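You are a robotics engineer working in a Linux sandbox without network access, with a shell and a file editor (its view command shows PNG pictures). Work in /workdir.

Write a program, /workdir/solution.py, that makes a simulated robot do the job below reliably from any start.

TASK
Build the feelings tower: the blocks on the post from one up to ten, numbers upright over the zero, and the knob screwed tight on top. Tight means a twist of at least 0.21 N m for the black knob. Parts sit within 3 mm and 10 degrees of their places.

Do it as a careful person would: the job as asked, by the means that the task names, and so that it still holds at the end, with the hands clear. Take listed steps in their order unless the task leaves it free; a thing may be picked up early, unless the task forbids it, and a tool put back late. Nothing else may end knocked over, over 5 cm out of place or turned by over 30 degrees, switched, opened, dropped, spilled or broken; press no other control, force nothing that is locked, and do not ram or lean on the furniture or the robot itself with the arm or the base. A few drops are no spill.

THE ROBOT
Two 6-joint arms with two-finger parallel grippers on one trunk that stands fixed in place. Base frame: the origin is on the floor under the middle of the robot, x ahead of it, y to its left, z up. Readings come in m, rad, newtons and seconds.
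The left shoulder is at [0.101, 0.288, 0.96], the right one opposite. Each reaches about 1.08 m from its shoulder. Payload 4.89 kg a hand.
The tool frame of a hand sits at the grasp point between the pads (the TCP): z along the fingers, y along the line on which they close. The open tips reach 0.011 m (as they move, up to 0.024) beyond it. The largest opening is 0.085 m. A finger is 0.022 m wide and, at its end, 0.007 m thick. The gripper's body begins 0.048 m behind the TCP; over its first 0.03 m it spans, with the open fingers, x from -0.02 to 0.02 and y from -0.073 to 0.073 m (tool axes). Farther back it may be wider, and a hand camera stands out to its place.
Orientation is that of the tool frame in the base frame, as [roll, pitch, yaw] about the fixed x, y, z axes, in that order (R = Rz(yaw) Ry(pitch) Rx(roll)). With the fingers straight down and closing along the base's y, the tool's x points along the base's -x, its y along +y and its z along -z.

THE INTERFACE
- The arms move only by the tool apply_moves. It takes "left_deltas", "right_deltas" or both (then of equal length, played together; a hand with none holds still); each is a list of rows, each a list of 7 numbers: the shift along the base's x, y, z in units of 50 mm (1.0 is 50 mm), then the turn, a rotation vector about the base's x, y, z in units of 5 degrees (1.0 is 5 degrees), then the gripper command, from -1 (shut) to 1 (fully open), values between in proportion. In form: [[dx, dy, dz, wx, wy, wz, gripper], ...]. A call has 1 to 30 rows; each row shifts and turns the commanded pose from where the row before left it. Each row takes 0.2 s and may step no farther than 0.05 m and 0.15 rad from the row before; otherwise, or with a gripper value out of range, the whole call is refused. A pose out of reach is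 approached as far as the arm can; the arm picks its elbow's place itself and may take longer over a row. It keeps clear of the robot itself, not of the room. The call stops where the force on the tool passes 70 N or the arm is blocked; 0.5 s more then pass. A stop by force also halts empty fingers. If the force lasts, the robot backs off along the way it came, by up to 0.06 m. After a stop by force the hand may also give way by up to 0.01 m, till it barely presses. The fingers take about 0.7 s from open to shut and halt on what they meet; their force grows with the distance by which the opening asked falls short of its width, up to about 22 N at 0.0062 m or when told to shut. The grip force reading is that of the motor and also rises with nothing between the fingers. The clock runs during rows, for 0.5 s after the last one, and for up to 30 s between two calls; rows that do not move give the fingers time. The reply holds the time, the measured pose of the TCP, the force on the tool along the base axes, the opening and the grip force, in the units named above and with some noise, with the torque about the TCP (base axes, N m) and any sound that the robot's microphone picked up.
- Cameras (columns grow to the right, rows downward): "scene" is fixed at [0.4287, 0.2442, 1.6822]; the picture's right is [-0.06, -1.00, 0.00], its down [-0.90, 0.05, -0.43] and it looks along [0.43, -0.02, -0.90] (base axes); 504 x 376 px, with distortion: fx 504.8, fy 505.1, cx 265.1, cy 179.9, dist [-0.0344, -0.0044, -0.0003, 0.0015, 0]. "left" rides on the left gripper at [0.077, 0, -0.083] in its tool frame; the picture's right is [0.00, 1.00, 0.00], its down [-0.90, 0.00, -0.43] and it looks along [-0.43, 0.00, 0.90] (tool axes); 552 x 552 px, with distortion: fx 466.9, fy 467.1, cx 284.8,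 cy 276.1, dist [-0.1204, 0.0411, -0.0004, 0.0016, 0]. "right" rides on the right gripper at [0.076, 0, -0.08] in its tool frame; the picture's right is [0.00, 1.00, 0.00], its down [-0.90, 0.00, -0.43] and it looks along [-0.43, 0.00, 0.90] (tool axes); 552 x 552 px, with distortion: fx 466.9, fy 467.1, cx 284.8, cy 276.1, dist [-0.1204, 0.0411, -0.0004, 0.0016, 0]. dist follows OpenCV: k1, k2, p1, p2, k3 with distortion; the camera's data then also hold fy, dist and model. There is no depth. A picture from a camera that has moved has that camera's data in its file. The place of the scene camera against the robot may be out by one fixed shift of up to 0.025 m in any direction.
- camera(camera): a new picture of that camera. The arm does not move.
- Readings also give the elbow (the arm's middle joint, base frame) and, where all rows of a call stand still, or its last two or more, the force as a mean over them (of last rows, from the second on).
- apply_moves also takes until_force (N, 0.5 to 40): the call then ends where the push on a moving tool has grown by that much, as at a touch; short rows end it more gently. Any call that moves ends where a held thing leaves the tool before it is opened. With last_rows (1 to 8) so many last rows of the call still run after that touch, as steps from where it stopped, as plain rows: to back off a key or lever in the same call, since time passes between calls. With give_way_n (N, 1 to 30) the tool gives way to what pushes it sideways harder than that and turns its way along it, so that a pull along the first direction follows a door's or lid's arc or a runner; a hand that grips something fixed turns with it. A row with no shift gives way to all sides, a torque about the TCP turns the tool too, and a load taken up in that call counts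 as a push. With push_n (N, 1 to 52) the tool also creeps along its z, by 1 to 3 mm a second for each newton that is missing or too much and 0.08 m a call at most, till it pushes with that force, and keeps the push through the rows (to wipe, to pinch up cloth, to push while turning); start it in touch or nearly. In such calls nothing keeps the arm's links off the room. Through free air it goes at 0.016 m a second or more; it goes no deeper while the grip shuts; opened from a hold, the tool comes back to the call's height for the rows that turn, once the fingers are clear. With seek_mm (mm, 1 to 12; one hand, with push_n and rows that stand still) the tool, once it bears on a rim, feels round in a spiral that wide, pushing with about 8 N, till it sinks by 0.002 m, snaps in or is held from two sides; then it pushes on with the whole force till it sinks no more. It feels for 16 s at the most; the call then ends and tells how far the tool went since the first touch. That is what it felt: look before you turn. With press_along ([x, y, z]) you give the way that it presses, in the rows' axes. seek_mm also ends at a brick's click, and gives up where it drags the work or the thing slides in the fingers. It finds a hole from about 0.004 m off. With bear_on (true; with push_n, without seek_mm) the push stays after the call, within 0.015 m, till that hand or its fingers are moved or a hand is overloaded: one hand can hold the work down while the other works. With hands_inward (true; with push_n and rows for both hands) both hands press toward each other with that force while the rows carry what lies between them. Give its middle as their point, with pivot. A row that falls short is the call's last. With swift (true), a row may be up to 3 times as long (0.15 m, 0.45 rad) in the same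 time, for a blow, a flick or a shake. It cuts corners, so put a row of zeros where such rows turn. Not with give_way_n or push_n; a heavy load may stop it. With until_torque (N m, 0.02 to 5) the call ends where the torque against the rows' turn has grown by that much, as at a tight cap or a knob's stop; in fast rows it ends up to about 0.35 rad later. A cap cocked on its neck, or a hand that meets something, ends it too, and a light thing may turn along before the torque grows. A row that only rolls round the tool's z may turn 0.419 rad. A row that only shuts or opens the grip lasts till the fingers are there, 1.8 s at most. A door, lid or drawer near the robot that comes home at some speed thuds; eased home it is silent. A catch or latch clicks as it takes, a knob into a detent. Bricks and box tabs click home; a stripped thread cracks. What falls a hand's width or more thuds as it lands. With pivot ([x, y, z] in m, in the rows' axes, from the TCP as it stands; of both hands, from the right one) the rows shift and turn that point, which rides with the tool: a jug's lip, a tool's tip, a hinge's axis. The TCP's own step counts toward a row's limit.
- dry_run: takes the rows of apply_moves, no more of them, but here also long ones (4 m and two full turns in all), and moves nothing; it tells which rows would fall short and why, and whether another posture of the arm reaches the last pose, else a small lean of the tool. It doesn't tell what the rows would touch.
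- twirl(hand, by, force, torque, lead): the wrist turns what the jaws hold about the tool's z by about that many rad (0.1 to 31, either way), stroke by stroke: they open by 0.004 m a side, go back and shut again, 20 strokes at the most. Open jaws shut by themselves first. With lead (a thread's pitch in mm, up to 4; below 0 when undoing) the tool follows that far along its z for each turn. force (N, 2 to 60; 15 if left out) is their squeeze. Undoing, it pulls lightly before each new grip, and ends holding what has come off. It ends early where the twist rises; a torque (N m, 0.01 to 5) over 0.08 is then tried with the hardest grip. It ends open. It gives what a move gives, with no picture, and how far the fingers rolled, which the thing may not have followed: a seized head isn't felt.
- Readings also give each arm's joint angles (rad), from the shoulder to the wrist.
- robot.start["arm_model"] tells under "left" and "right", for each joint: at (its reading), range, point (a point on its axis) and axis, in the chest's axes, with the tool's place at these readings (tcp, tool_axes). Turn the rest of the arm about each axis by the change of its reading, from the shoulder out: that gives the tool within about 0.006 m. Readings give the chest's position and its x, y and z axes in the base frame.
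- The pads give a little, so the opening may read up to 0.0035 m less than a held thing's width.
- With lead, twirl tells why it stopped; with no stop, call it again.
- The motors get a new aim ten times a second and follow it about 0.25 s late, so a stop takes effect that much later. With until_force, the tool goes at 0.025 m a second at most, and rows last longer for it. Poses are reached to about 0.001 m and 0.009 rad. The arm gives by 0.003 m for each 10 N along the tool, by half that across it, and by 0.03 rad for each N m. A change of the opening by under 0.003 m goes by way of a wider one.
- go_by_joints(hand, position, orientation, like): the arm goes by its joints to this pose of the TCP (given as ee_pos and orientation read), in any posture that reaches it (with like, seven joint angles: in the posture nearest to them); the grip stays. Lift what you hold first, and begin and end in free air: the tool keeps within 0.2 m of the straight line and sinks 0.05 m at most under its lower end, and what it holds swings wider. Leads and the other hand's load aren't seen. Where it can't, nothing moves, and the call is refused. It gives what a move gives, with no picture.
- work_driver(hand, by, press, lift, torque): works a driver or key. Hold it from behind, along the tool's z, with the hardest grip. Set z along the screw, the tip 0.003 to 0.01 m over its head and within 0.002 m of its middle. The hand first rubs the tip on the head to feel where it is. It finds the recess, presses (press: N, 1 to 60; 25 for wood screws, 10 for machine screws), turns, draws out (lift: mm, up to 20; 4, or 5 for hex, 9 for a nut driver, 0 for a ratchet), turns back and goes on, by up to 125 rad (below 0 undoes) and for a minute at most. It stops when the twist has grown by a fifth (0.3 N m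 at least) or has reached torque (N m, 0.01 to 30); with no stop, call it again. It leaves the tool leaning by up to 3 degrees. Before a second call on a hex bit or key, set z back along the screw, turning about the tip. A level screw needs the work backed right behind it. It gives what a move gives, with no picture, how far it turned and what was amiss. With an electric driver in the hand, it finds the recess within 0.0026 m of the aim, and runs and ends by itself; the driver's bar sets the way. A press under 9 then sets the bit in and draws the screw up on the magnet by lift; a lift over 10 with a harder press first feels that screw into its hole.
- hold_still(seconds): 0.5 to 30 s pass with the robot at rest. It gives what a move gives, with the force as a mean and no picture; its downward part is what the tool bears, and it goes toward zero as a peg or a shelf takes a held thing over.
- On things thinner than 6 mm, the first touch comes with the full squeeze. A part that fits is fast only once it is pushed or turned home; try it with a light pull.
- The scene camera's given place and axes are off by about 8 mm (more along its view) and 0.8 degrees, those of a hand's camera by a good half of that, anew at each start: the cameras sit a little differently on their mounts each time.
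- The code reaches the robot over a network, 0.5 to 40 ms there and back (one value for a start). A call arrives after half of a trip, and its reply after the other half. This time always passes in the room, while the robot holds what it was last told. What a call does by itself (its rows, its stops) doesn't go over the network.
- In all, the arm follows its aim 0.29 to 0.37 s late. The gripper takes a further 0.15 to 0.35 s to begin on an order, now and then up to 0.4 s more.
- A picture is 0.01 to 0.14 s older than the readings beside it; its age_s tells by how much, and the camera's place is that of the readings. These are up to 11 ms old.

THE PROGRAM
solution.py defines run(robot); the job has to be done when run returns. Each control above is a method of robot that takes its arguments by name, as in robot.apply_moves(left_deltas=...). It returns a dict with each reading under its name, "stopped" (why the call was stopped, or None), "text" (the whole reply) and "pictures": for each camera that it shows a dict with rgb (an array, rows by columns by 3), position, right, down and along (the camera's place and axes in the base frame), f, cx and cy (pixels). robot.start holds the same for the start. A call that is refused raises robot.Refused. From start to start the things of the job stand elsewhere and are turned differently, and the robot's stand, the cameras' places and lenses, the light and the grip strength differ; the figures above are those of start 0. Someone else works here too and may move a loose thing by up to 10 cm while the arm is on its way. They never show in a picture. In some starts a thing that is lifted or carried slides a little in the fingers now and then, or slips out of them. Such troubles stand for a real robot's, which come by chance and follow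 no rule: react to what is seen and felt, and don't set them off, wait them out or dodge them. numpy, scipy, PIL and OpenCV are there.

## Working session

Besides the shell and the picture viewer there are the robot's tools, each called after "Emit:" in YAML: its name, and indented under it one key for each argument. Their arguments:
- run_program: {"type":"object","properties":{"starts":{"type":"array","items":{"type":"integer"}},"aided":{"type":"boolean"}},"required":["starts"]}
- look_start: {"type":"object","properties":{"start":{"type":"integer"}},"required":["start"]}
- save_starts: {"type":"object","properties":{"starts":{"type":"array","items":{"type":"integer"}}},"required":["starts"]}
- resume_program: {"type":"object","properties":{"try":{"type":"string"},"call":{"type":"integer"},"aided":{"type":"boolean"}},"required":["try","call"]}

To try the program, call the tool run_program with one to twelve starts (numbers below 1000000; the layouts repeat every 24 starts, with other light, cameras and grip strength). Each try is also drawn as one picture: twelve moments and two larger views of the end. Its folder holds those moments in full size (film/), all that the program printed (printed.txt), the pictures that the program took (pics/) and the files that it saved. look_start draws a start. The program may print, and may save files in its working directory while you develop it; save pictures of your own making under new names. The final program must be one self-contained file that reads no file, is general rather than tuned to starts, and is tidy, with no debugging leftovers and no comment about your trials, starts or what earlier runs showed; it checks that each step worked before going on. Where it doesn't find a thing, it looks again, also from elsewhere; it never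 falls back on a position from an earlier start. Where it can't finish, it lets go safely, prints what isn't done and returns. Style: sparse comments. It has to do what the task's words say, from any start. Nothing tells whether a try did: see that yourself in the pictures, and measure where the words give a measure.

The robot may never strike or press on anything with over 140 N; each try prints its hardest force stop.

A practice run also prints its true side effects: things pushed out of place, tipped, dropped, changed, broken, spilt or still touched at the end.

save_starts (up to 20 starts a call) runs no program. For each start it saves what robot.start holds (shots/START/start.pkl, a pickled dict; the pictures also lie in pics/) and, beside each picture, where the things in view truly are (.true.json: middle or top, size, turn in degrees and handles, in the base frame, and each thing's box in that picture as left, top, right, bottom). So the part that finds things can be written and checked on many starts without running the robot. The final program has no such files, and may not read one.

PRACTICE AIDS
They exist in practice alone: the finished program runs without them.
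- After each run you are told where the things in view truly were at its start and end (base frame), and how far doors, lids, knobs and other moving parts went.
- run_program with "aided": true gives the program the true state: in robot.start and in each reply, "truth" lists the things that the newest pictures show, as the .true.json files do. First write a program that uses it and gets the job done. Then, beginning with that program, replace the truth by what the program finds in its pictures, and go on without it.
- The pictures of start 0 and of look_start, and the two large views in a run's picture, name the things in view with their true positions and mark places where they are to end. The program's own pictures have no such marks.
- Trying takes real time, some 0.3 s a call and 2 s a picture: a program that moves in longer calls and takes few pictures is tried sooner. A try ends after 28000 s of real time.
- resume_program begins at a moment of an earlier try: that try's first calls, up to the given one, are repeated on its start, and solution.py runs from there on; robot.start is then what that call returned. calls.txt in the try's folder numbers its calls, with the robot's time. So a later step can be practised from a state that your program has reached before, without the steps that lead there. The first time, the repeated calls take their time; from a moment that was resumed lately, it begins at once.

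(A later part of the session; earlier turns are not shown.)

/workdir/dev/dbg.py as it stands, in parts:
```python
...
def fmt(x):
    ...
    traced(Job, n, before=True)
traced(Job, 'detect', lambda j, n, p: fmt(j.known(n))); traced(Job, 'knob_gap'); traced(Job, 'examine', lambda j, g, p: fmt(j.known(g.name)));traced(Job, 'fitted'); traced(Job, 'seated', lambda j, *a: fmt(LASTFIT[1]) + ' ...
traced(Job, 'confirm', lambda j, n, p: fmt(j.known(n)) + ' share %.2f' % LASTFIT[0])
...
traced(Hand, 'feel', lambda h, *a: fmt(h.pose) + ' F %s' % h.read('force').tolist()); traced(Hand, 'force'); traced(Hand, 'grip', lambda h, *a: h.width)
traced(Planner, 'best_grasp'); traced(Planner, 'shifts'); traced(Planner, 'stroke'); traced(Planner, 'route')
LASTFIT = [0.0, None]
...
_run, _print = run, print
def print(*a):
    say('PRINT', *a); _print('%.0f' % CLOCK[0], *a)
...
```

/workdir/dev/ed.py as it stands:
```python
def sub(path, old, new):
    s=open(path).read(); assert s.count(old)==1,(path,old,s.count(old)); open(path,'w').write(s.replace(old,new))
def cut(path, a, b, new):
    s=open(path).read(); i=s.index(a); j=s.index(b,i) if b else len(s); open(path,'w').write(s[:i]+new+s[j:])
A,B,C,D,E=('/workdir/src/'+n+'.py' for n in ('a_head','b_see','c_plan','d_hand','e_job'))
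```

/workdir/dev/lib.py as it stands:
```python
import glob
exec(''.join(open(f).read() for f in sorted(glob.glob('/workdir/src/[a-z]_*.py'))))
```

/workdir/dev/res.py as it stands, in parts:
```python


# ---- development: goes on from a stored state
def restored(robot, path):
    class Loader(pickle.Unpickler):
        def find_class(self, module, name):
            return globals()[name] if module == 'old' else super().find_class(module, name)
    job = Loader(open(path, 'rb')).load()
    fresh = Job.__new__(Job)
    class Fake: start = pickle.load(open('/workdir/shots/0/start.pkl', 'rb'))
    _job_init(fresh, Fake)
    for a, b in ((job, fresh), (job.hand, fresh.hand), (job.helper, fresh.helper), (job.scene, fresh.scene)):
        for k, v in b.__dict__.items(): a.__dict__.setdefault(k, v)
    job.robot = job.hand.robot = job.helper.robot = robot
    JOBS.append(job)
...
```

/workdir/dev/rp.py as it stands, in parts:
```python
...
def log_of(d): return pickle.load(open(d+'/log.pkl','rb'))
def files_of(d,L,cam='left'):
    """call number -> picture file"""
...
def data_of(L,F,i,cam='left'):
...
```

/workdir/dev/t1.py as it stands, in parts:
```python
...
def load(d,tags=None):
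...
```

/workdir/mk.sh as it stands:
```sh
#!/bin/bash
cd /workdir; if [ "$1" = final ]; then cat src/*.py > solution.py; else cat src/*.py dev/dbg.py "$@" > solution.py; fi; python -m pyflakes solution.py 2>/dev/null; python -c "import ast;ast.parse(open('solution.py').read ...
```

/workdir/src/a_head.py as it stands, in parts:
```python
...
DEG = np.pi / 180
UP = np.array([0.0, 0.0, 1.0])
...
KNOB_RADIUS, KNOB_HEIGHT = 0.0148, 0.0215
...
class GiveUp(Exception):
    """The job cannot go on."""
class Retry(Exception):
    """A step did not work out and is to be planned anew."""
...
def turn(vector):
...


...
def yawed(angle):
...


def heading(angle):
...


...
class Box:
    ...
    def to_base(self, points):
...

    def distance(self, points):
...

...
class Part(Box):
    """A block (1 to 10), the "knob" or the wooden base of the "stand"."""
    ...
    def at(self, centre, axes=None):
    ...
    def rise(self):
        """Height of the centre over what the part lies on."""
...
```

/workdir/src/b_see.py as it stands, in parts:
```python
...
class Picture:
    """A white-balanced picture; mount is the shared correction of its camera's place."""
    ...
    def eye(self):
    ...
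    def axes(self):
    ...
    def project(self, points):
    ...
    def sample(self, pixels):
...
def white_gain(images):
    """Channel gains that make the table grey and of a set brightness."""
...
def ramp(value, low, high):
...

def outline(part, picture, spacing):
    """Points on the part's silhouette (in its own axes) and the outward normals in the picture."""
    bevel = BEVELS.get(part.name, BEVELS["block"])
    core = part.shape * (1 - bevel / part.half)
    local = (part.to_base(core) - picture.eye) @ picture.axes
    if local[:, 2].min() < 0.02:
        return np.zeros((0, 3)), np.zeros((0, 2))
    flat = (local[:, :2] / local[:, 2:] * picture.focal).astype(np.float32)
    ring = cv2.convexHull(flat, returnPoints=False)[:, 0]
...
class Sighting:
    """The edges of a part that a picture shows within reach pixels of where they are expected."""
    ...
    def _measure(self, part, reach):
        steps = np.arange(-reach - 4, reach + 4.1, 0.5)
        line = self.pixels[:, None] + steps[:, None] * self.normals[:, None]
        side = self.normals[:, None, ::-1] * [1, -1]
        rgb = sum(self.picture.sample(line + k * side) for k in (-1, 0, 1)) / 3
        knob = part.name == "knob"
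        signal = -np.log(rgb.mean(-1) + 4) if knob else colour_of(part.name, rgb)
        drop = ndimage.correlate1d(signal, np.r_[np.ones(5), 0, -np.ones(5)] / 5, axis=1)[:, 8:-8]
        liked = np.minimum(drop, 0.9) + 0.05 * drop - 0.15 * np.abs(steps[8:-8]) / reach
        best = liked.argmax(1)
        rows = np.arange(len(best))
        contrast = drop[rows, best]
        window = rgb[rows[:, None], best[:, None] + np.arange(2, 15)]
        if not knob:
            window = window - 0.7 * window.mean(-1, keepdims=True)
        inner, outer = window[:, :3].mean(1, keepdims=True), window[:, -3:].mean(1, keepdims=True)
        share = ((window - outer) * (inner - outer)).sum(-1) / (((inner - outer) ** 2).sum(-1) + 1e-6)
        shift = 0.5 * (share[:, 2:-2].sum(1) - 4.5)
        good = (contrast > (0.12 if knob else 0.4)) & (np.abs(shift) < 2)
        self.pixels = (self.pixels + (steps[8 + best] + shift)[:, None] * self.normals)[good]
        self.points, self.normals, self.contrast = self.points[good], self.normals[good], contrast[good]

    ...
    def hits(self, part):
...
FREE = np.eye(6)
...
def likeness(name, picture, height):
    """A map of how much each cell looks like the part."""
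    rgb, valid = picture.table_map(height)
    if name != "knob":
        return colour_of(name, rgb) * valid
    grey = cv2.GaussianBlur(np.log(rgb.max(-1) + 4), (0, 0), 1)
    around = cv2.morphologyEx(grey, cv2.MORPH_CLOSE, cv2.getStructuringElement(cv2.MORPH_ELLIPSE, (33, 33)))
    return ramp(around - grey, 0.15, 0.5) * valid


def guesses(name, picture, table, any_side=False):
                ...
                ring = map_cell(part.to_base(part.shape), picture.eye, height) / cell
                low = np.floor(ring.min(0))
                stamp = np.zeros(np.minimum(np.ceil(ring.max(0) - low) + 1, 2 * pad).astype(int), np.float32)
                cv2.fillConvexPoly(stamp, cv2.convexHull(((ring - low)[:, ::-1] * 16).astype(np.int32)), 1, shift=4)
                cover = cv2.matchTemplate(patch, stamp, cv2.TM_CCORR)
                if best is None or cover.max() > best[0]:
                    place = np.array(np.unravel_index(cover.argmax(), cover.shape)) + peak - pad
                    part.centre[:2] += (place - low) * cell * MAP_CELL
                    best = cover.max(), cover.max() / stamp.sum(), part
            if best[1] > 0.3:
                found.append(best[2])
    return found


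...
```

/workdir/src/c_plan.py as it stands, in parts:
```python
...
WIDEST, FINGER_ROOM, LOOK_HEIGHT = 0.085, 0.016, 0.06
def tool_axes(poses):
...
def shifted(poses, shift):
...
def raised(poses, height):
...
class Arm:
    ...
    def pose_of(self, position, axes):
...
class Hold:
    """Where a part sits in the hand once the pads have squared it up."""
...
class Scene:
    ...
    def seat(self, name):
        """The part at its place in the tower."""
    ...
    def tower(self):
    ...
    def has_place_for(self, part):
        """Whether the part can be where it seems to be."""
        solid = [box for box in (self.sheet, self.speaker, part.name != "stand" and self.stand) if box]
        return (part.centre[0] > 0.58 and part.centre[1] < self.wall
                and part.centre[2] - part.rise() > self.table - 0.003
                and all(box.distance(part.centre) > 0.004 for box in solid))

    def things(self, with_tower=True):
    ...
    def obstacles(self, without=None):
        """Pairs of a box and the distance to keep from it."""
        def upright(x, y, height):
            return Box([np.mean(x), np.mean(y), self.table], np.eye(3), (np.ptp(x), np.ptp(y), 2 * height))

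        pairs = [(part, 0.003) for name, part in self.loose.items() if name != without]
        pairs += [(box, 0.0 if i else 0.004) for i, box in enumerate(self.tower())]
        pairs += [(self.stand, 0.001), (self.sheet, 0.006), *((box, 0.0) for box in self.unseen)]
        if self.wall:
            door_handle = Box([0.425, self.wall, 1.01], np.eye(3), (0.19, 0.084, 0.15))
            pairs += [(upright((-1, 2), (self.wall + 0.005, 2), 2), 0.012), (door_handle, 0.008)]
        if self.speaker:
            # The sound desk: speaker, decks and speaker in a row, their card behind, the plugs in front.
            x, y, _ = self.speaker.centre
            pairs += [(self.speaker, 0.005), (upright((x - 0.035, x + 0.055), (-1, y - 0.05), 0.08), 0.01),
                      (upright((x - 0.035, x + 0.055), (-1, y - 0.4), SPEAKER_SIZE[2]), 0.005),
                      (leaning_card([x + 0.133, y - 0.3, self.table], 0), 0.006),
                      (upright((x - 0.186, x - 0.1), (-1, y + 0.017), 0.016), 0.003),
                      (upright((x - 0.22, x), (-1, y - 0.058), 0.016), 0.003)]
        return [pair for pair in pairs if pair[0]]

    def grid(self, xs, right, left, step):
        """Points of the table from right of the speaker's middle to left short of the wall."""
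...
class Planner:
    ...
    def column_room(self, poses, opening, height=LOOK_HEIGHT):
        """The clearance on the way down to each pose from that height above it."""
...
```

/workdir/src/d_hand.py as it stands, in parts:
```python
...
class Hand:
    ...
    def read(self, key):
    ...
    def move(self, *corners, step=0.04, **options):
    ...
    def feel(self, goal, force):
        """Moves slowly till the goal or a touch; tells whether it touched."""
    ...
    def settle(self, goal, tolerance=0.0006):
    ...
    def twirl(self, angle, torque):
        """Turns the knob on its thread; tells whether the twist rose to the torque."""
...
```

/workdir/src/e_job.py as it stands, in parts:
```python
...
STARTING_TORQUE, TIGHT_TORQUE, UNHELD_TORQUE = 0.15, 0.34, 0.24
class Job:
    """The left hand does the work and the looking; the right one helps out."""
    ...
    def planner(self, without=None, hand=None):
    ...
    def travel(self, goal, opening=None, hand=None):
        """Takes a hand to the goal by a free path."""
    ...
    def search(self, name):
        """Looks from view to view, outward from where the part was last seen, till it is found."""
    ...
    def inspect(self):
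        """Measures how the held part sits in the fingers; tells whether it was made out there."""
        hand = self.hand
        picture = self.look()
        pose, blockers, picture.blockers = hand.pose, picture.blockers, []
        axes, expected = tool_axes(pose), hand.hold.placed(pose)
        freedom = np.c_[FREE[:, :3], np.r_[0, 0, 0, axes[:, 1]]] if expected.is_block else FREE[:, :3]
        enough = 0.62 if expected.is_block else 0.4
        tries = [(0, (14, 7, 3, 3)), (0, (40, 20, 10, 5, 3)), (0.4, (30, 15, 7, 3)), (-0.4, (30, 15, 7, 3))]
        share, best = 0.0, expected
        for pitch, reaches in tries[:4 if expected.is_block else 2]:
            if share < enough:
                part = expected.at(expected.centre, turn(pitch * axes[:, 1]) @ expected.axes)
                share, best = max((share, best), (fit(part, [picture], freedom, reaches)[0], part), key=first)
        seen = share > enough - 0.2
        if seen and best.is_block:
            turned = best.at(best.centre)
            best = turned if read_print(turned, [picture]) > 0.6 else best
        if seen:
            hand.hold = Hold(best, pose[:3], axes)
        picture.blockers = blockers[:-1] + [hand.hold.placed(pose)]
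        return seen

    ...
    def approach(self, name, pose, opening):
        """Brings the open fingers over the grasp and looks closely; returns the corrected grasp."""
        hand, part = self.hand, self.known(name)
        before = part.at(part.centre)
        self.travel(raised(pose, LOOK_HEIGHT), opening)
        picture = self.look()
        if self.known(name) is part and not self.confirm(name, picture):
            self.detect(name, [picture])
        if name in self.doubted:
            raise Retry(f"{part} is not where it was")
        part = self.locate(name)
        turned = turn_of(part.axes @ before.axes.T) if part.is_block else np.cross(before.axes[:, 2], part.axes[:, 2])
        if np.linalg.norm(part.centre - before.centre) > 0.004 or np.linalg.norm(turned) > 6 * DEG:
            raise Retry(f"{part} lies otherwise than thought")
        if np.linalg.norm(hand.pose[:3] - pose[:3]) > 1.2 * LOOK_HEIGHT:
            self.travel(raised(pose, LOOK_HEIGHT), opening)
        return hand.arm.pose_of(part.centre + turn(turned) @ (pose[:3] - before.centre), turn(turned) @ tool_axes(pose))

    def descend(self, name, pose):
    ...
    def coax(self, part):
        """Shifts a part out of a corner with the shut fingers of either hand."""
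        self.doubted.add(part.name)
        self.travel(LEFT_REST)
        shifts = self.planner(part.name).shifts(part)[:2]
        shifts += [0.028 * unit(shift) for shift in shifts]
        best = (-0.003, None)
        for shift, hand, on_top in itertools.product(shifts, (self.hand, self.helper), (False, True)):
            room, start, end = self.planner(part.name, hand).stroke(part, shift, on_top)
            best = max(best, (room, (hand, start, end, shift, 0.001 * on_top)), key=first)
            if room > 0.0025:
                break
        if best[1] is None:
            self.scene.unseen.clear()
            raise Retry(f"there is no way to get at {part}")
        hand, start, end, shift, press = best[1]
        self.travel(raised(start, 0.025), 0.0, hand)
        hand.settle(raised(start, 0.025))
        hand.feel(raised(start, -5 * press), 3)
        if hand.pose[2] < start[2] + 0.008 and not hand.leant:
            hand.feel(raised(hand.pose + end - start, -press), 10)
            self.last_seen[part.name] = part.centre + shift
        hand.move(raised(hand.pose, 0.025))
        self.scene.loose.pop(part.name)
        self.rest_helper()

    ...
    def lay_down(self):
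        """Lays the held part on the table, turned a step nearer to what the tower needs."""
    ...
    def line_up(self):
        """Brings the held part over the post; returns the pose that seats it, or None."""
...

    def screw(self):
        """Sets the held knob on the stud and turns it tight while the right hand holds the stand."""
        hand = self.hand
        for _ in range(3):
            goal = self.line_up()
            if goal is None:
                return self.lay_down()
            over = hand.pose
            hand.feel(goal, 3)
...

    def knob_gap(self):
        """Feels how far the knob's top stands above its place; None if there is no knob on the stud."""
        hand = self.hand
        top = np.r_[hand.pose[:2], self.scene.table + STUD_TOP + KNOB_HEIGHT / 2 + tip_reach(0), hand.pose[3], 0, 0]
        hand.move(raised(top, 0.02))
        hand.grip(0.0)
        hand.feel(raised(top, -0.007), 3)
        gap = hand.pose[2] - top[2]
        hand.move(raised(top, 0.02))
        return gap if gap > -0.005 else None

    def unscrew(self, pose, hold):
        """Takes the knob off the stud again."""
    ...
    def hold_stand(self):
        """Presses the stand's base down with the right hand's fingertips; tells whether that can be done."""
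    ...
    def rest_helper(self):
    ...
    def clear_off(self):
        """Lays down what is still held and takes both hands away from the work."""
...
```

```bash
cd /workdir; cat > dev/k9.py <<'EOF'
import sys;sys.path.insert(0,'/workdir/dev')
from rp import *
import re
def interior(part,p):
    pts=part.to_base(.6*part.shape);rgb=p.sample(p.project(pts)[None])[0]
    return rgb
for d in sorted(glob.glob('runs/008*')+glob.glob('runs/011*')+['runs/010_start29']):
    L=log_of(d);F=files_of(d,L);tr=open(d+'/trace.txt').read()
    mount=np.array([float(x) for x in re.search(r'table \S+ \[(.*?)\]',tr).group(1).split()])/1e3
    ids=[i for i in sorted(F) if i>0];gain=white_gain([data_of(L,F,i)['rgb'] for i in ids[:6]])
    m=re.search(r'confirm knob pic(\d+) -> True knob(\[.*?\])',tr);n=int(m.group(1));k=Part('knob').at(np.array(eval(m.group(2)))/1e3)
    out=[]
    for i in ids[:6]+[n]:
        p=Picture(data_of(L,F,i),mount,gain);s=Sighting(k,p,3)
        if s.in_view>.9 and s.hits(k)>.5*s.expected:
            c=interior(k,p);out.append('%.0f/%.0f/%.0f'%(np.median(c.max(1)),np.percentile(c.max(1),75),np.median(np.ptp(c,axis=1))))
    print(d[5:],'true',' '.join(out));out=[]
    for m in re.finditer(r'examine knob(\[.*?\]) yaw (\S+) up (\S+) pic(\d+) -> (\w+)',tr):
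        k=Part('knob').at(np.array(eval(m.group(1)))/1e3,yawed(float(m.group(2))*DEG)@(np.eye(3) if float(m.group(3))>.5 else turn([np.pi/2,0,0])))
        c=interior(k,Picture(data_of(L,F,int(m.group(4))),mount,gain));out.append('%s%s %.0f/%.0f/%.0f'%(m.group(5)[0],(k.centre[:2]*1e3).round().astype(int),np.median(c.max(1)),np.percentile(c.max(1),75),np.median(np.ptp(c,axis=1))))
    if out: print('   guesses',', '.join(out))
EOF
OMP_NUM_THREADS=1 python dev/k9.py
```

```text
008_start27 true 35/39/3 12/13/4 13/16/3
008_start28 true 37/40/1 33/35/1 34/36/1 57/67/1 15/15/3
008_start37 true 30/32/1 12/13/1 20/32/1
008_start45 true 34/37/1 43/49/1 28/30/1 29/31/1 18/27/1
010_start29 true 77/89/2 39/44/1 11/11/1 10/11/2
   guesses T[727 304] 18/23/1
011_start26 true 48/52/1 71/85/2 60/74/4 33/36/1 13/17/1
   guesses F[1019 -164] 71/75/12, F[772 265] 33/34/2, F[772 263] 33/35/2, T[789 133] 30/41/16, F[983 434] 68/73/3, F[1011  507] 46/52/4, F[1008  501] 45/52/3, F[835  88] 30/41/3, F[837  90] 28/36/3, T[ 709 -125] 49/50/1, F[ 805 -184] 98/99/1, F[ 805 -182] 99/100/1, T[ 714 -127] 48/49/1, T[754 -84] 37/57/1, F[580 464] 28/29/3, F[581 465] 28/29/3, T[ 702 -127] 38/39/1, T[ 701 -126] 34/44/1, T[789 176] 22/26/15, F[ 830 -156] 30/31/2, F[ 693 -139] 42/56/1, T[ 703 -132] 42/43/2, T[ 701 -133] 59/61/1, T[792 177] 24/30/16, F[756 199] 35/44/18, F[1018  503] 49/51/3, F[1011  494] 45/49/3, T[794 176] 21/26/15, F[788 205] 20/22/4, T[794 164] 30/39/14, F[793 176] 19/27/13, T[794 174] 23/28/14, F[755 199] 20/33/3, F[754 206] 20/24/3, T[808 149] 98/100/51, F[801 203] 30/41/3, F[801 202] 30/42/3, T[788 160] 29/39/12, F[581 466] 32/33/3, T[ 707 -121] 21/38/1, T[790 177] 24/31/16, T[795 174] 20/24/14, T[728 151] 47/53/1, F[1009  510] 43/49/3, F[1005  508] 44/49/3, F[808 147] 33/45/13, T[ 710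 -123] 21/40/1, T[792 175] 21/24/15, F[755 201] 22/33/3, T[755 200] 23/33/3
011_start39 true 36/39/2 38/42/2 62/65/5 30/33/2 26/36/2
011_start42 true 20/21/3 20/21/3 21/23/3
011_start52 true 43/46/1 35/38/1 37/39/1 60/70/2 19/20/2
```

```bash
cd /workdir; awk '/> search knob/{f=1} f' runs/011_start26/trace.txt | grep -B1 -E 'examine.*True' | grep -E 'examine|fitted' | sed -E 's/fitted \[.*\] \[pic/fitted [pic/' | cut -c1-210 | head -60
```

```text
 622.3   fitted [pic329 pic331 pic333] array [16 8 4 ..4] -> [[0.8824 1.082 knob[788.5, 146.3, 771.0] yaw -163 up -0.20] [0.8571 1.199 knob[788.2, 146.4, 771.7] yaw -80 up -0.17] [0.8627 1.044 knob[788.6, 144.3
 622.3  examine knob[788.6, 133.2, 768.9] yaw -16 up 1.00 pic329 -> True knob[788.0, 145.0, 774.2] yaw 86 up 0.19 cpu9
 741.7   fitted [pic373 pic375 pic377] array [16 8 4 ..4] -> [[0.7219 3 knob[710.5, -126.3, 742.9] yaw 51 up 1.00] [0.7041 2.917 knob[710.2, -126.1, 740.5] yaw -100 up -0.99] [0.6746 2.966 knob[710.3, -126.0, 7
 741.7  examine knob[708.9, -124.7, 744.9] yaw 39 up 0.00 pic373 -> True knob[710.5, -126.3, 742.9] yaw 51 up 1.00 cpu11
 839.6   fitted [pic396 pic398 pic400] array [16 8 4 ..4] -> [[0.6632 3 knob[712.8, -125.2, 742.1] yaw -131 up 1.00] [0.6616 3 knob[712.7, -125.0, 742.5] yaw 95 up 1.00] [0.648 3 knob[712.8, -125.1, 742.5] yaw 
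 839.6  examine knob[713.5, -126.6, 740.9] yaw 3 up 1.00 pic396 -> True knob[713.3, -126.0, 740.9] yaw -1 up 1.00 cpu10
 900.9   fitted [pic409 pic411 pic413] array [16 8 4 ..4] -> []  cpu2
 900.9  examine knob[753.9, -84.4, 744.9] yaw 72 up 0.00 pic409 -> True knob[710.5, -127.7, 740.9] yaw -12 up 1.00 cpu9
 994.9   fitted [pic432 pic434] -> [[0.8511 2 knob[703.9, -129.9, 740.9] yaw 7 up 1.00] [0.7596 2 knob[701.6, -126.7, 744.9] yaw 33 up 0.00] [0.717 2 knob[700.8, -127.7, 744.9] yaw 61 up 0.00] ..7]  
 994.9  examine knob[701.9, -126.8, 744.9] yaw 32 up 0.00 pic432 -> True knob[703.9, -129.9, 740.9] yaw 7 up 1.00 
1046.0   fitted [pic442 pic444] -> [[0.9149 2 knob[704.4, -130.7, 740.9] yaw -9 up 1.00] [0.7981 2 knob[701.9, -125.9, 744.9] yaw 23 up 0.00] [0.7383 2 knob[701.7, -126.1, 744.9] yaw 35 up 0.00] ..13]  
1046.0  examine knob[701.1, -126.4, 744.9] yaw 38 up 0.00 pic442 -> True knob[704.4, -130.7, 740.9] yaw -9 up 1.00 
1102.3   fitted [pic451 pic453 pic455] -> [[0.9722 2 knob[702.6, -128.4, 740.9] yaw 5 up 1.00] [0.7903 2 knob[703.3, -119.7, 744.9] yaw 175 up 0.00] [0.6462 2.842 knob[795.0, 181.0, 772.9] yaw 20 up 0.00] ..11]
1102.3  examine knob[788.8, 176.1, 772.9] yaw 56 up 0.00 pic451 -> True knob[702.6, -128.4, 740.9] yaw 5 up 1.00 cpu3
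1186.6   fitted [pic473 pic475 pic477] array [16 8 4 ..4] -> [[0.7588 3 knob[701.1, -132.8, 743.5] yaw 178 up 1.00] [0.7577 3 knob[701.2, -132.9, 743.5] yaw 87 up 0.99] [0.7556 3 knob[700.8, -132.8, 741.0] yaw 
1186.6  examine knob[703.2, -131.8, 740.9] yaw 1 up 1.00 pic473 -> True knob[701.1, -132.8, 743.5] yaw 178 up 1.00 cpu10
1253.2   fitted [pic488 pic490 pic492] -> [[0.7321 3 knob[701.4, -132.3, 740.9] yaw 6 up 1.00] [0.6726 3 knob[701.5, -132.3, 740.9] yaw -11 up 1.00] [0.4157 3 knob[700.5, -133.9, 744.9] yaw 157 up 0.00] ..11]  
1253.2  examine knob[701.4, -132.9, 740.9] yaw 15 up 1.00 pic488 -> True knob[701.4, -132.3, 740.9] yaw 6 up 1.00 cpu3
1306.5   fitted [pic500 pic502] -> [[0.8281 1.639 knob[791.1, 177.4, 768.9] yaw 4 up 1.00] [0.8254 1.617 knob[791.4, 177.0, 768.9] yaw -12 up 1.00] [0.7619 1.645 knob[791.3, 177.5, 768.9] yaw 1 up 1.00] ..5]  
1306.5  examine knob[791.7, 176.9, 768.9] yaw 0 up 1.00 pic500 -> True knob[791.1, 177.4, 768.9] yaw 4 up 1.00 
1367.9   fitted [pic523 pic525 pic527] -> [[0.7342 1.362 knob[803.6, 164.0, 768.9] yaw 3 up 1.00] [0.6477 1.498 knob[805.4, 165.3, 768.9] yaw -2 up 1.00] [0.6477 1.498 knob[805.4, 165.3, 768.9] yaw -2 up 1.00] 
1367.9  examine knob[794.2, 175.9, 768.9] yaw -5 up 1.00 pic523 -> True knob[803.6, 164.0, 768.9] yaw 3 up 1.00 cpu2
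1439.8   fitted [pic540 pic542 pic544] array [16 8 4 ..4] -> [[0.75 1.514 knob[796.9, 157.1, 766.9] yaw -0 up 0.91]]  cpu3
1439.8  examine knob[793.8, 163.5, 768.9] yaw -2 up 1.00 pic540 -> True knob[796.9, 157.1, 766.9] yaw -0 up 0.91 cpu9
1509.9   fitted [pic553 pic559 pic561] array [16 8 4 ..4] -> [[0.5354 2.388 knob[799.4, 176.3, 783.1] yaw -52 up -0.40] [0.5405 2.206 knob[798.4, 175.4, 785.7] yaw 171 up 0.55] [0.5185 2.466 knob[800.0, 176.9, 
1509.9  examine knob[794.2, 174.2, 768.9] yaw -7 up 1.00 pic553 -> True knob[794.3, 175.4, 768.9] yaw -10 up 1.00 cpu8
1552.2   fitted [pic574 pic576 pic578] array [16 8 4 ..4] -> [[0.1846 1.612 knob[816.7, 150.4, 938.8] yaw -5 up 0.92]]  
1552.2  examine knob[808.2, 149.2, 948.1] yaw -12 up 1.00 pic574 -> True knob[824.9, 181.9, 772.9] yaw 3 up 0.00 cpu6
1612.0   fitted [pic598 pic600 pic602] array [16 8 4 ..4] -> [[0.7391 1.324 knob[795.4, 156.3, 768.6] yaw -158 up -0.63] [0.6327 1.883 knob[791.2, 156.1, 770.8] yaw 24 up -0.17] [0.1296 3 knob[804.0, 214.5, 789
1612.0  examine knob[787.6, 159.9, 772.9] yaw 8 up 0.00 pic598 -> True knob[795.4, 156.3, 768.6] yaw -158 up -0.63 cpu8
1677.8   fitted [pic612 pic614] -> [[0.973 2 knob[706.8, -127.9, 740.9] yaw 6 up 1.00] [0.7246 2 knob[706.5, -123.4, 744.9] yaw 3 up 0.00] [0.7101 2 knob[706.5, -123.5, 744.9] yaw 5 up 0.00] ..11]  
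1677.8  examine knob[706.7, -120.8, 744.9] yaw 2 up 0.00 pic612 -> True knob[706.8, -127.9, 740.9] yaw 6 up 1.00 
1728.6   fitted [pic623 pic625] -> [[0.7541 1.659 knob[790.5, 177.3, 768.9] yaw -1 up 1.00] [0.7013 1.944 knob[787.3, 180.1, 772.9] yaw 89 up 0.00] [0.6552 1.579 knob[790.9, 174.4, 768.9] yaw -2 up 1.00] ..5]  
1728.6  examine knob[789.8, 177.2, 768.9] yaw -2 up 1.00 pic623 -> True knob[790.5, 177.3, 768.9] yaw -1 up 1.00 
1750.2   fitted [pic635 pic637 pic639] array [16 8 4 ..4] -> [[0.7711 1.517 knob[801.4, 167.3, 770.6] yaw -105 up -0.65] [0.5657 3 knob[800.2, 191.3, 796.7] yaw -48 up -0.79] [0.5249 3 knob[800.7, 192.8, 799.9]
1750.2  examine knob[794.9, 174.2, 768.9] yaw 0 up 1.00 pic635 -> True knob[801.4, 167.3, 770.6] yaw -105 up -0.65 cpu9
1806.3   fitted [pic653 pic655 pic657] array [16 8 4 ..4] -> [[0.407 1.564 knob[787.0, 155.2, 779.7] yaw 13 up -0.28] [0.3052 2.75 knob[728.8, 150.5, 747.0] yaw 93 up -0.07]]  
1806.3  examine knob[728.5, 150.7, 744.9] yaw 92 up 0.00 pic653 -> True knob[788.1, 149.7, 772.9] yaw 114 up 0.00 cpu6
1916.4   fitted [pic680 pic682] -> [[0.9398 2 knob[709.1, -129.8, 740.9] yaw 1 up 1.00] [0.7838 2 knob[709.4, -125.4, 744.9] yaw -4 up 0.00] [0.7703 2 knob[709.4, -125.6, 744.9] yaw -4 up 0.00] ..13]  
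1916.4  examine knob[709.8, -122.7, 744.9] yaw -5 up 0.00 pic680 -> True knob[709.1, -129.8, 740.9] yaw 1 up 1.00 
1973.8   fitted [pic691 pic693 pic695] array [16 8 4 ..4] -> [[0.5918 1.112 knob[798.6, 171.7, 762.6] yaw 49 up -0.01]]  
1973.8  examine knob[792.5, 174.9, 772.9] yaw 51 up 0.00 pic691 -> True knob[793.9, 175.8, 768.9] yaw -1 up 1.00 cpu6
2000.3   fitted [pic698 pic704 pic706] array [16 8 4 ..4] -> []  cpu2
2000.3  examine knob[755.0, 199.5, 740.9] yaw -4 up 1.00 pic698 -> True knob[794.2, 164.0, 768.9] yaw 4 up 1.00 cpu7
```

```bash
cd /workdir; cat > /tmp/e2.py <<'EOF'
import sys;sys.path.insert(0,'/workdir/dev')
from ed import *
sub(B,'''def outline(part, picture, spacing):''','''def greyness(rgb):
    """How free of colour each pixel is, from 0 to 1."""
    return 1 - ramp(np.ptp(rgb, axis=-1) / (4 + 0.2 * rgb.max(-1)), 0.8, 1.2)


def outline(part, picture, spacing):''')
sub(B,'''        good = (contrast > (0.12 if knob else 0.4)) & (np.abs(shift) < 2)
''','''        good = (np.abs(shift) < 2) & ((contrast > 0.12) & (greyness(inner[:, 0]) > 0.5) if knob else contrast > 0.4)
''')
sub(B,'''    return ramp(around - grey, 0.15, 0.5) * valid
''','''    return ramp(around - grey, 0.15, 0.5) * greyness(cv2.GaussianBlur(rgb, (0, 0), 1.5)) * valid
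''')
sub(B,"cover.max() / stamp.sum(), part","cover.max() / max(stamp.sum(), 1), part")
sub(C,'''        solid = [box for box in (self.sheet, self.speaker, part.name != "stand" and self.stand) if box]
        return (part.centre[0] > 0.58 and part.centre[1] < self.wall
                and part.centre[2] - part.rise() > self.table - 0.003
                and all(box.distance(part.centre) > 0.004 for box in solid))
''','''        solid = [self.sheet, self.speaker] + [self.stand, *self.tower()[1:]] * (part.name != "stand")
        return (part.centre[0] > 0.59 and part.centre[1] < self.wall
                and part.centre[2] - part.rise() > self.table - 0.003
                and all(box.distance(part.centre) > part.half.min() - 0.003 for box in solid if box))
''')
sub(C,'''                      (upright((x - 0.186, x - 0.1), (-1, y + 0.017), 0.016), 0.003),
                      (upright((x - 0.22, x), (-1, y - 0.058), 0.016), 0.003)]
''','''                      (upright((x - 0.22, x), (-1, y - 0.058), 0.016), 0.003)]
            pairs += [(upright((row - 0.009, row + 0.009), (-1, y + 0.017), 0.016), 0.003)
                      for row in (x - 0.177, x - 0.109)]
''')
sub(E,'''        freedom = np.c_[FREE[:, :3], np.r_[0, 0, 0, axes[:, 1]]] if expected.is_block else FREE[:, :3]
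''','''        if expected.is_block:
            freedom = np.c_[FREE[:, :3], np.r_[0, 0, 0, axes[:, 1]]]
        else:
            # One picture hardly tells how far off the round knob is, but it can only have slid downward.
            freedom = np.c_[FREE[:, 2], np.r_[axes[:, 1], 0, 0, 0]]
''')
sub(E,'''        if np.linalg.norm(part.centre - before.centre) > 0.004 or np.linalg.norm(turned) > 6 * DEG:
            raise Retry(f"{part} lies otherwise than thought")
        if np.linalg.norm(hand.pose[:3] - pose[:3]) > 1.2 * LOOK_HEIGHT:
            self.travel(raised(pose, LOOK_HEIGHT), opening)
        return hand.arm.pose_of(part.centre + turn(turned) @ (pose[:3] - before.centre), turn(turned) @ tool_axes(pose))
''','''        pose = hand.arm.pose_of(part.centre + turn(turned) @ (pose[:3] - before.centre), turn(turned) @ tool_axes(pose))
        if (np.linalg.norm(part.centre - before.centre) > 0.004 or np.linalg.norm(turned) > 6 * DEG
                or self.planner(name).column_room(pose[None], opening) < -0.0005):
            raise Retry(f"{part} lies otherwise than thought")
        if np.linalg.norm(hand.pose[:3] - pose[:3]) > 1.2 * LOOK_HEIGHT:
            self.travel(raised(pose, LOOK_HEIGHT), opening)
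        return pose
''')
sub(E,"(hand, start, end, shift, 0.001 * on_top)","(hand, start, end, shift, on_top)")
sub(E,'''        hand, start, end, shift, press = best[1]
''','''        hand, start, end, shift, on_top = best[1]
''')
sub(E,'''        hand.feel(raised(start, -5 * press), 3)
        if hand.pose[2] < start[2] + 0.008 and not hand.leant:
            hand.feel(raised(hand.pose + end - start, -press), 10)
''','''        hand.feel(raised(start, -0.005 * on_top), 3)
        if hand.pose[2] < start[2] + 0.008 and not hand.leant:
            pressing = {"push_n": 4, "press_along": [0, 0, -1]} if on_top else {"until_force": 10}
            hand.move(hand.pose + end - start, step=0.005, **pressing)
''')
cut(E,'''    def screw(self):''','''    def knob_gap(self):''','''    def find_stud(self, goal):
        """Feels round till the held knob sinks onto the stud; returns the pose that seats it there, or None."""
        hand = self.hand

        def touch(shift):
            pose = shifted(goal, shift)
            hand.settle(raised(pose, 0.016))
            hand.feel(pose, 3)
            return hand.pose[2]

        rim = min(touch(side * 0.007 * tool_axes(goal)[:, 1]) for side in (-1, 1))
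        if abs(rim - KNOB_HEIGHT / 2 - goal[2]) < 0.005:
            for attempt in range(25):
                if touch(0.001 * np.sqrt(attempt) * heading(2.4 * attempt)) < rim - 0.0016:
                    return np.r_[hand.pose[:2], rim - KNOB_HEIGHT / 2, goal[3:]]
            if self.knob_fell:
                # A fallen knob that sinks nowhere has its hole on top.
                hand.hold.part.axes = hand.hold.part.axes @ np.diag([1.0, -1, -1])
        hand.move(raised(goal, 0.025))
        return None

    def screw(self):
        """Sets the held knob on the stud and turns it tight while the right hand holds the stand."""
        hand = self.hand
        goal = self.line_up()
        if goal is not None:
            goal = self.find_stud(goal)
        if goal is None:
            return self.lay_down()
        hold, hand.hold = hand.hold, None
        self.last_seen["knob"] = self.scene.seat("knob").centre
        self.doubted.add("knob")
        tight = False
        if not hand.twirl(4 * np.pi, STARTING_TORQUE) and hand.width > hold.width:
            torque = TIGHT_TORQUE if self.hold_stand() else UNHELD_TORQUE
            for _ in range(4):
                if not tight and hand.width > hold.width:
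                    hand.feel(raised(goal, 0.002), 6)
                    tight = hand.twirl(5 * np.pi, torque)
        gap = self.knob_gap()
        self.tight = tight and gap is not None and gap < 0.0025
        if gap is not None and not self.tight:
            self.unscrew(raised(goal, gap), hold)
        self.rest_helper()
        if not self.tight:
            self.knob_fell = True
            raise Retry("the knob did not go home")

''')
EOF
python /tmp/e2.py; cat > dev/only1.py <<'EOF'


# ---- development: stops after the first block
_add = Job.add
def add(self, name):
    if name != 1: raise GiveUp('enough')
    _add(self, name)
Job.add = add
EOF
sed -i "s/traced(Job, 'knob_gap');/traced(Job, 'knob_gap'); traced(Job, 'find_stud');/; s/traced(Planner, 'stroke'); //" dev/dbg.py
cat > /tmp/x1.py <<'EOF'
def _run(robot):
    job = restored(robot, '/workdir/dev/state_011_start39_265.pkl'); hand = job.hand
    hand.hold = Hold(Part('knob').at(hand.pose[:3] - .0185 * UP + [.002, .001, 0]), hand.pose[:3], tool_axes(hand.pose))
    job.add('knob'); job.clear_off()
EOF
./mk.sh dev/res.py /tmp/x1.py
```

```text
(no output)
```

Emit:
resume_program:
  try: "011_start39"
  call: 265
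  aided: true

```text
start 39: the program ran to its end; ended at 797 s after 56 calls; force stops 0; side effects: none; picture: runs/013_start39/film.png
truly, at the start (base frame, m): tower stand middle [0.875, 0.225, 0.839], turned 18.0 degrees; number one block middle [0.97, 0.002, 0.739], turned -138.0 degrees; number two block middle [0.742, 0.424, 0.739], turned -165.0 degrees; number three block middle [0.869, 0.455, 0.739], turned 30.0 degrees; number four block middle [0.711, 0.112, 0.739], turned 73.0 degrees; number five block middle [0.828, 0.352, 0.739], turned 48.0 degrees; number six block middle [0.926, 0.083, 0.739], turned -6.0 degrees; number seven block middle [0.698, 0.544, 0.739], turned -111.0 degrees; number eight block middle [0.823, 0.096, 0.739], turned 120.0 degrees; number nine block middle [0.732, 0.332, 0.739], turned -106.0 degrees; number ten block middle [0.674, 0.203, 0.739], turned 61.0 degrees; black knob middle [0.904, 0.369, 0.741], turned 48.0 degrees; door lever middle [0.439, 0.666, 1.021], turned to -0.0 degrees (shut 0.0, open 40.0); blue plug middle [0.646, -0.128, 0.737], turned 0.0 degrees; green plug middle [0.68, -0.052, 0.737], turned 0.0 degrees; white plug middle [0.714, -0.128, 0.737], turned 0.0 degrees
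truly, at the end (base frame, m): tower stand middle [0.875, 0.224, 0.839], turned 18.0 degrees; number one block middle [0.875, 0.224, 0.767], turned 18.0 degrees; number two block middle [0.874, 0.223, 0.785], turned 18.0 degrees; number three block middle [0.874, 0.223, 0.803], turned 18.0 degrees; number four block middle [0.874, 0.224, 0.821], turned 18.0 degrees; number five block middle [0.874, 0.224, 0.839], turned 18.0 degrees; number six block middle [0.874, 0.224, 0.857], turned 18.0 degrees; number seven block middle [0.874, 0.224, 0.875], turned 17.0 degrees; number eight block middle [0.874, 0.224, 0.893], turned 18.0 degrees; number nine block middle [0.874, 0.224, 0.911], turned 17.0 degrees; number ten block middle [0.874, 0.224, 0.929], turned 17.0 degrees; black knob middle [0.875, 0.224, 0.948], turned -110.0 degrees; blue plug middle [0.646, -0.128, 0.737], turned 0.0 degrees
truly, parts that move: door lever turns from 0 (shut) to 40 (open) degrees: -0 at the start, -0 to -0 on the way, -0 at the end
573 Trying again: the knob did not go home
calls 57 cpu 2 odd 3
```

```bash
cd /workdir; cut -c1-220 runs/013_start39/trace.txt
```

```text
 440.9 > screw
 440.9  route (844.4 228.1 985.7|-4.1 0.5 0.8) (843.2 225.7 985.8|-4.3 0.5 0.0) 0.0296 hold[-1.8, 1.4, 18.5] -> [(843.2 225.7 985.8|-4.3 0.5 0.0)]  
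 442.0  inspect -> True hold[-1.8, 0.5, 19.8] knob[845.4, 226.1, 965.8] yaw 0 up 1.00 share 0.80 
 442.0  confirm stand pic3 -> True stand[875.4, 224.9, 748.0] yaw 18 up 1.00 share 1.00 
 443.3  inspect -> True hold[-1.7, 0.4, 20.3] knob[875.5, 225.2, 966.5] yaw 0 up 1.00 share 0.76 
 450.3   feel (872.9 217.6 968.8|-4.3 0.5 0.0) 3 -> True (872.3 217.3 977.3|-4.1 0.8 -0.3) F [-0.5, 0.2, 0.2] 
 454.9   feel (874.0 231.6 968.8|-4.3 0.5 0.0) 3 -> True (874.0 231.6 977.5|-4.2 0.9 0.2) F [0.5, -0.3, 0.6] 
 459.6   feel (873.4 224.6 968.8|-4.3 0.5 0.0) 3 -> True (873.8 224.7 974.8|-4.2 0.8 0.3) F [2.6, -0.5, -3.3] 
 459.6  find_stud (873.4 224.6 968.8|-4.3 0.5 0.0) -> (873.8 224.7 966.5|-4.3 0.5 0.0)  
 493.3 !! call 20 the grip shut on nothing
 493.3  twirl 12.57 0.15 -> False (873.3 225.2 982.6|25.4 0.2 0.3) rolled 5.76 w 0.0 
 495.3   grip 0 -> None 0.0 
 497.1   feel (873.3 225.2 976.8|25.4 0.0 0.0) 3 -> True (872.7 224.9 982.5|25.4 0.1 0.0) F [0.2, 0.0, -0.1] 
 498.2  knob_gap -> -0.00128  
 498.2  > unscrew (873.8 224.7 965.3|-4.3 0.5 0.0) hold[-1.7, 0.4, 20.3]
 499.8   grip 0.0456 -> None 0.0456 
 502.2   feel (873.8 224.7 965.3|-4.3 0.5 0.0) 6 -> False (873.6 224.9 964.8|-4.2 0.4 0.0) F [-0.3, 0.2, 0.1] 
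 570.8 !! call 27 it has come off its thread and is still held
 570.8   twirl -21.99 0.68 -> False (875.5 224.2 975.8|145.6 -0.2 0.3) rolled -15.184 w 0.0284 
 572.7   feel (875.5 224.2 1000.8|145.6 -0.2 0.3) 6 -> False (875.5 224.1 1001.1|145.6 -0.2 0.3) F [0.3, -0.2, -0.3] 
 572.7 PRINT Trying again: the knob did not go home
 572.7 > screw
 572.7  route (875.5 224.1 1001.1|145.6 -0.2 0.3) (843.5 226.9 987.5|-4.3 0.5 0.0) 0.0296 hold[-1.7, 0.4, 20.3] -> [(864.1 265.9 1027.4|76.6 6.5 0.1) (843.5 226.9 997.5|-4.3 0.5 0.0) (843.5 226.9 987.5|-4.3 0.5 0.0)]  
 578.7  inspect -> True hold[-1.8, -0.1, 16.5] knob[845.9, 226.7, 970.6] yaw 0 up 1.00 share 0.65 
 578.7  confirm stand pic30 -> True stand[875.3, 224.7, 748.0] yaw 18 up 1.00 share 1.00 
 580.0  inspect -> True hold[-1.8, 0.0, 16.4] knob[873.7, 225.2, 967.1] yaw -0 up 1.00 share 0.74 
 585.8   feel (872.8 217.8 964.9|-4.3 0.5 0.0) 3 -> True (873.5 218.2 973.9|-4.5 0.8 0.0) F [-0.4, 0.8, 0.4] 
 588.2   feel (873.9 231.8 964.9|-4.3 0.5 0.0) 3 -> True (873.9 231.6 974.0|-4.0 0.3 0.1) F [0.2, 0.7, 0.7] 
 590.7   feel (873.4 224.8 964.9|-4.3 0.5 0.0) 3 -> True (874.3 224.5 971.1|-4.3 0.6 0.0) F [0.8, -1.7, -1.2] 
 590.7  find_stud (873.4 224.8 964.9|-4.3 0.5 0.0) -> (874.3 224.5 963.1|-4.3 0.5 0.0)  
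 645.2  twirl 12.57 0.15 -> False (874.6 224.2 970.4|-4.6 0.3 0.2) rolled 12.566 w 0.0428 
 645.2  > hold_stand
 645.2   route (479.2 -329.8 1099.5|-0.1 -0.0 -0.1) (812.8 233.6 802.7|43.4 50.0 0.0) 0 None -> [(812.8 233.6 802.7|43.4 50.0 0.0)]  
 652.0   feel (812.8 233.6 778.7|43.4 50.0 0.0) 4 -> True (813.1 233.5 781.6|43.5 50.2 -0.1) F [-0.5, 0.3, 0.3] 
 655.5  feel (874.3 224.5 965.1|-4.3 0.5 0.0) 6 -> False (873.6 224.0 966.0|-4.1 0.3 0.1) F [-0.7, -0.5, -0.6] 
 714.9  twirl 15.71 0.34 -> False (874.6 223.9 962.8|-154.4 -0.4 0.1) rolled 15.184 w 0.0428 
 719.8  feel (874.3 224.5 965.1|-4.3 0.5 0.0) 6 -> False (874.4 224.3 964.8|-4.0 0.4 -0.5) F [-0.4, -0.7, 0.5] 
 781.8 !! call 49 the twist at the wrist rose to the torque asked for
 781.8  twirl 15.71 0.34 -> True (875.3 223.9 963.7|23.9 0.7 -0.3) rolled 12.846 w 0.0437 
 785.2   grip 0 -> None 0.0001 
 787.1   feel (875.3 223.9 976.8|23.9 0.0 0.0) 3 -> True (876.0 223.8 982.9|23.8 0.1 0.0) F [-0.4, -0.3, 2.3] 
 788.2  knob_gap -> -0.0008803  
 789.3  route (813.2 233.5 792.6|43.5 50.1 -0.2) (480.0 -330.0 1100.0|0.0 0.0 0.0) 0 None -> [(480.0 -330.0 1100.0|0.0 0.0 0.0)]  
 794.0 route (874.9 224.3 1002.8|23.9 0.1 0.0) (620.0 350.0 1100.0|0.0 0.0 0.0) 0 None -> [(620.0 350.0 1100.0|0.0 0.0 0.0)]  
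 796.7 room 0.6175 [ 0.858 -0.037  0.793] [1.027 0.176 0.73 ] table 0.7305405818242752 [ 4.1 -3.  -2.8  3.7  2.7 -8.5]
```

```bash
cd /workdir; cat > /tmp/x1.py <<'EOF'
def _run(robot):
    job = restored(robot, '/workdir/dev/state_011_start39_265.pkl'); hand = job.hand
    hand.hold = Hold(Part('knob').at(hand.pose[:3] - .0185 * UP + [.002, .001, 0]), hand.pose[:3], tool_axes(hand.pose))
    goal = job.find_stud(job.line_up()); hand.hold = None
    def show(tag):
        o = robot.camera(camera='left'); t = [t for t in o.get('truth', []) if 'knob' in t['name']]
        _print(tag, fmt(hand.pose), hand.width, hand.reply.get('fingers rolled'), hand.reply.get('strokes'), hand.reply['stopped'], hand.read('force'), [{k: v for k, v in x.items() if k not in ('box', 'size', 'handles', 'name')} for x in t])
    show('sunk')
    for k in range(5):
        hand.twirl(2.0, .15); show('twirl')
EOF
./mk.sh dev/res.py /tmp/x1.py; python - <<'EOF'
import pickle
for d in ('runs/013_start39','runs/011_start42','runs/011_start52'):
  L=pickle.load(open(d+'/log.pkl','rb'))
  for i,(m,k,o) in enumerate(L):
    if m=='twirl': print(d,i,round(k['by'],2),o['time_s']-L[i-1][2]['time_s'],o['fingers rolled'],o['strokes'],o['left_joint angles'][-1],L[i-1][2]['left_joint angles'][-1])
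EOF
```

```text
runs/013_start39 20 12.57 33.69999999999999 5.76 3 0.517 0.0
runs/013_start39 27 -21.99 68.59999999999997 -15.184 6 2.616 0.002
runs/013_start39 42 12.57 54.5 12.566 6 -0.005 0.0
runs/013_start39 47 15.71 59.39999999999998 15.184 6 -2.618 0.003
runs/013_start39 49 15.71 62.0 12.846 7 0.496 0.009
runs/011_start42 408 12.57 51.200000000000045 12.566 6 0.0 0.002
runs/011_start42 419 15.71 63.60000000000002 15.708 7 -0.01 -0.003
runs/011_start42 421 15.71 50.40000000000009 10.123 6 0.14 -0.002
runs/011_start52 375 12.57 51.89999999999998 12.566 6 -0.009 -0.002
runs/011_start52 380 15.71 65.0 15.708 7 0.002 -0.003
runs/011_start52 382 15.71 48.799999999999955 9.756 6 0.429 0.005
```

Emit:
resume_program:
  try: "011_start39"
  call: 265
  aided: true

```text
start 39: the program ran to its end; ended at 552 s after 26 calls; force stops 0; side effects: none; picture: runs/014_start39/film.png
truly, at the start (base frame, m): tower stand middle [0.875, 0.225, 0.839], turned 18.0 degrees; number one block middle [0.97, 0.002, 0.739], turned -138.0 degrees; number two block middle [0.742, 0.424, 0.739], turned -165.0 degrees; number three block middle [0.869, 0.455, 0.739], turned 30.0 degrees; number four block middle [0.711, 0.112, 0.739], turned 73.0 degrees; number five block middle [0.828, 0.352, 0.739], turned 48.0 degrees; number six block middle [0.926, 0.083, 0.739], turned -6.0 degrees; number seven block middle [0.698, 0.544, 0.739], turned -111.0 degrees; number eight block middle [0.823, 0.096, 0.739], turned 120.0 degrees; number nine block middle [0.732, 0.332, 0.739], turned -106.0 degrees; number ten block middle [0.674, 0.203, 0.739], turned 61.0 degrees; black knob middle [0.904, 0.369, 0.741], turned 48.0 degrees; door lever middle [0.439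, 0.666, 1.021], turned to -0.0 degrees (shut 0.0, open 40.0); blue plug middle [0.646, -0.128, 0.737], turned 0.0 degrees; green plug middle [0.68, -0.052, 0.737], turned 0.0 degrees; white plug middle [0.714, -0.128, 0.737], turned 0.0 degrees
truly, at the end (base frame, m): tower stand middle [0.875, 0.224, 0.839], turned 17.0 degrees; number one block middle [0.875, 0.224, 0.767], turned 17.0 degrees; number two block middle [0.875, 0.223, 0.785], turned 17.0 degrees; number three block middle [0.875, 0.224, 0.803], turned 17.0 degrees; number four block middle [0.875, 0.224, 0.821], turned 17.0 degrees; number five block middle [0.875, 0.224, 0.838], turned 17.0 degrees; number six block middle [0.875, 0.224, 0.856], turned 17.0 degrees; number seven block middle [0.875, 0.224, 0.874], turned 17.0 degrees; number eight block middle [0.875, 0.224, 0.892], turned 18.0 degrees; number nine block middle [0.875, 0.224, 0.91], turned 18.0 degrees; number ten block middle [0.875, 0.224, 0.928], turned 17.0 degrees; black knob middle [0.875, 0.224, 0.954], turned -178.0 degrees; leaflet middle [1.117, 0.174, 0.863], turned -91.0 degrees; red plug middle [0.748, -0.052, 0.737], turned 0.0 degrees; green plug middle [0.68, -0.052, 0.737], turned 0.0 degrees; yellow plug middle [0.782, -0.128, 0.737], turned 0.0 degrees
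truly, parts that move: door lever turns from 0 (shut) to 40 (open) degrees: -0 at the start, -0 to -0 on the way, -0 at the end
sunk (874.5 224.8 974.6|-4.1 0.6 0.3) 0.0289 None None stopped in row 3 (left hand): the force on the tool changed by as much as was asked; the commanded pose now lies on the row's line, as far along as the tool got [2.6 0.3 0.4] [{'centre': [0.875, 0.225, 0.956], 'yaw': 34.0, 'tilt': 0, 'foot_top_z': [0.945, 0.967]}]
twirl (873.6 225.5 974.5|-118.8 0.0 -0.6) 0.0438 2.007 2 None [-0.7 -0.3 -0.2] [{'centre': [0.875, 0.224, 0.956], 'yaw': -81.0, 'tilt': 0, 'foot_top_z': [0.945, 0.966]}]
twirl (874.8 224.5 974.8|-111.8 0.3 -0.8) 0.0438 2.007 3 None [ 0.2 -0.1  0.3] [{'centre': [0.875, 0.224, 0.955], 'yaw': 164.0, 'tilt': 0, 'foot_top_z': [0.944, 0.966]}]
twirl (874.6 223.9 974.3|-105.1 1.0 -0.8) 0.0448 2.007 3 None [ 0.2  0.1 -0.3] [{'centre': [0.875, 0.224, 0.955], 'yaw': 50.0, 'tilt': 0, 'foot_top_z': [0.944, 0.965]}]
twirl (874.7 224.9 974.6|-98.4 1.2 -0.5) 0.0448 2.007 3 None [-0.5 -0.5  0. ] [{'centre': [0.875, 0.224, 0.954], 'yaw': -64.0, 'tilt': 0, 'foot_top_z': [0.944, 0.965]}]
twirl (874.4 224.2 974.2|-152.3 0.8 -0.5) 0.0438 2.007 2 None [-0.2 -0.7 -1.3] [{'centre': [0.875, 0.224, 0.954], 'yaw': -178.0, 'tilt': 0, 'foot_top_z': [0.943, 0.965]}]
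calls 27 cpu 1 odd 0
```

```bash
cd /workdir; cat > /tmp/x1.py <<'EOF'
def _run(robot):
    job = restored(robot, '/workdir/dev/state_011_start39_265.pkl'); hand = job.hand
    hand.hold = Hold(Part('knob').at(hand.pose[:3] - .0185 * UP + [.002, .001, 0]), hand.pose[:3], tool_axes(hand.pose))
    goal = job.find_stud(job.line_up()); hand.hold = None
    def show(tag):
        o = robot.camera(camera='left'); t = [t for t in o.get('truth', []) if 'knob' in t['name']]
        _print(tag, fmt(hand.pose), hand.width, hand.reply.get('fingers rolled'), hand.reply.get('strokes'), hand.reply['stopped'], hand.read('force'), [{k: v for k, v in x.items() if k not in ('box', 'size', 'handles', 'name')} for x in t])
    hand.twirl(4 * np.pi, .15); show('twirl')
    hand.opening = .085; hand.move(raised(hand.pose, .01)); show('up')
EOF
./mk.sh dev/res.py /tmp/x1.py; ls runs/013_start39/film runs/011_start26/film
```

```text
runs/011_start26/film:
00_0s.png
01_74s.png
02_110s.png
03_180s.png
04_295s.png
05_410s.png
06_653s.png
07_887s.png
08_1142s.png
09_1451s.png
10_1715s.png
11_2014s.png

runs/013_start39/film:
00_440s.png
01_493s.png
02_493s.png
03_571s.png
04_571s.png
05_645s.png
06_645s.png
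07_715s.png
08_715s.png
09_782s.png
10_782s.png
11_797s.png
```

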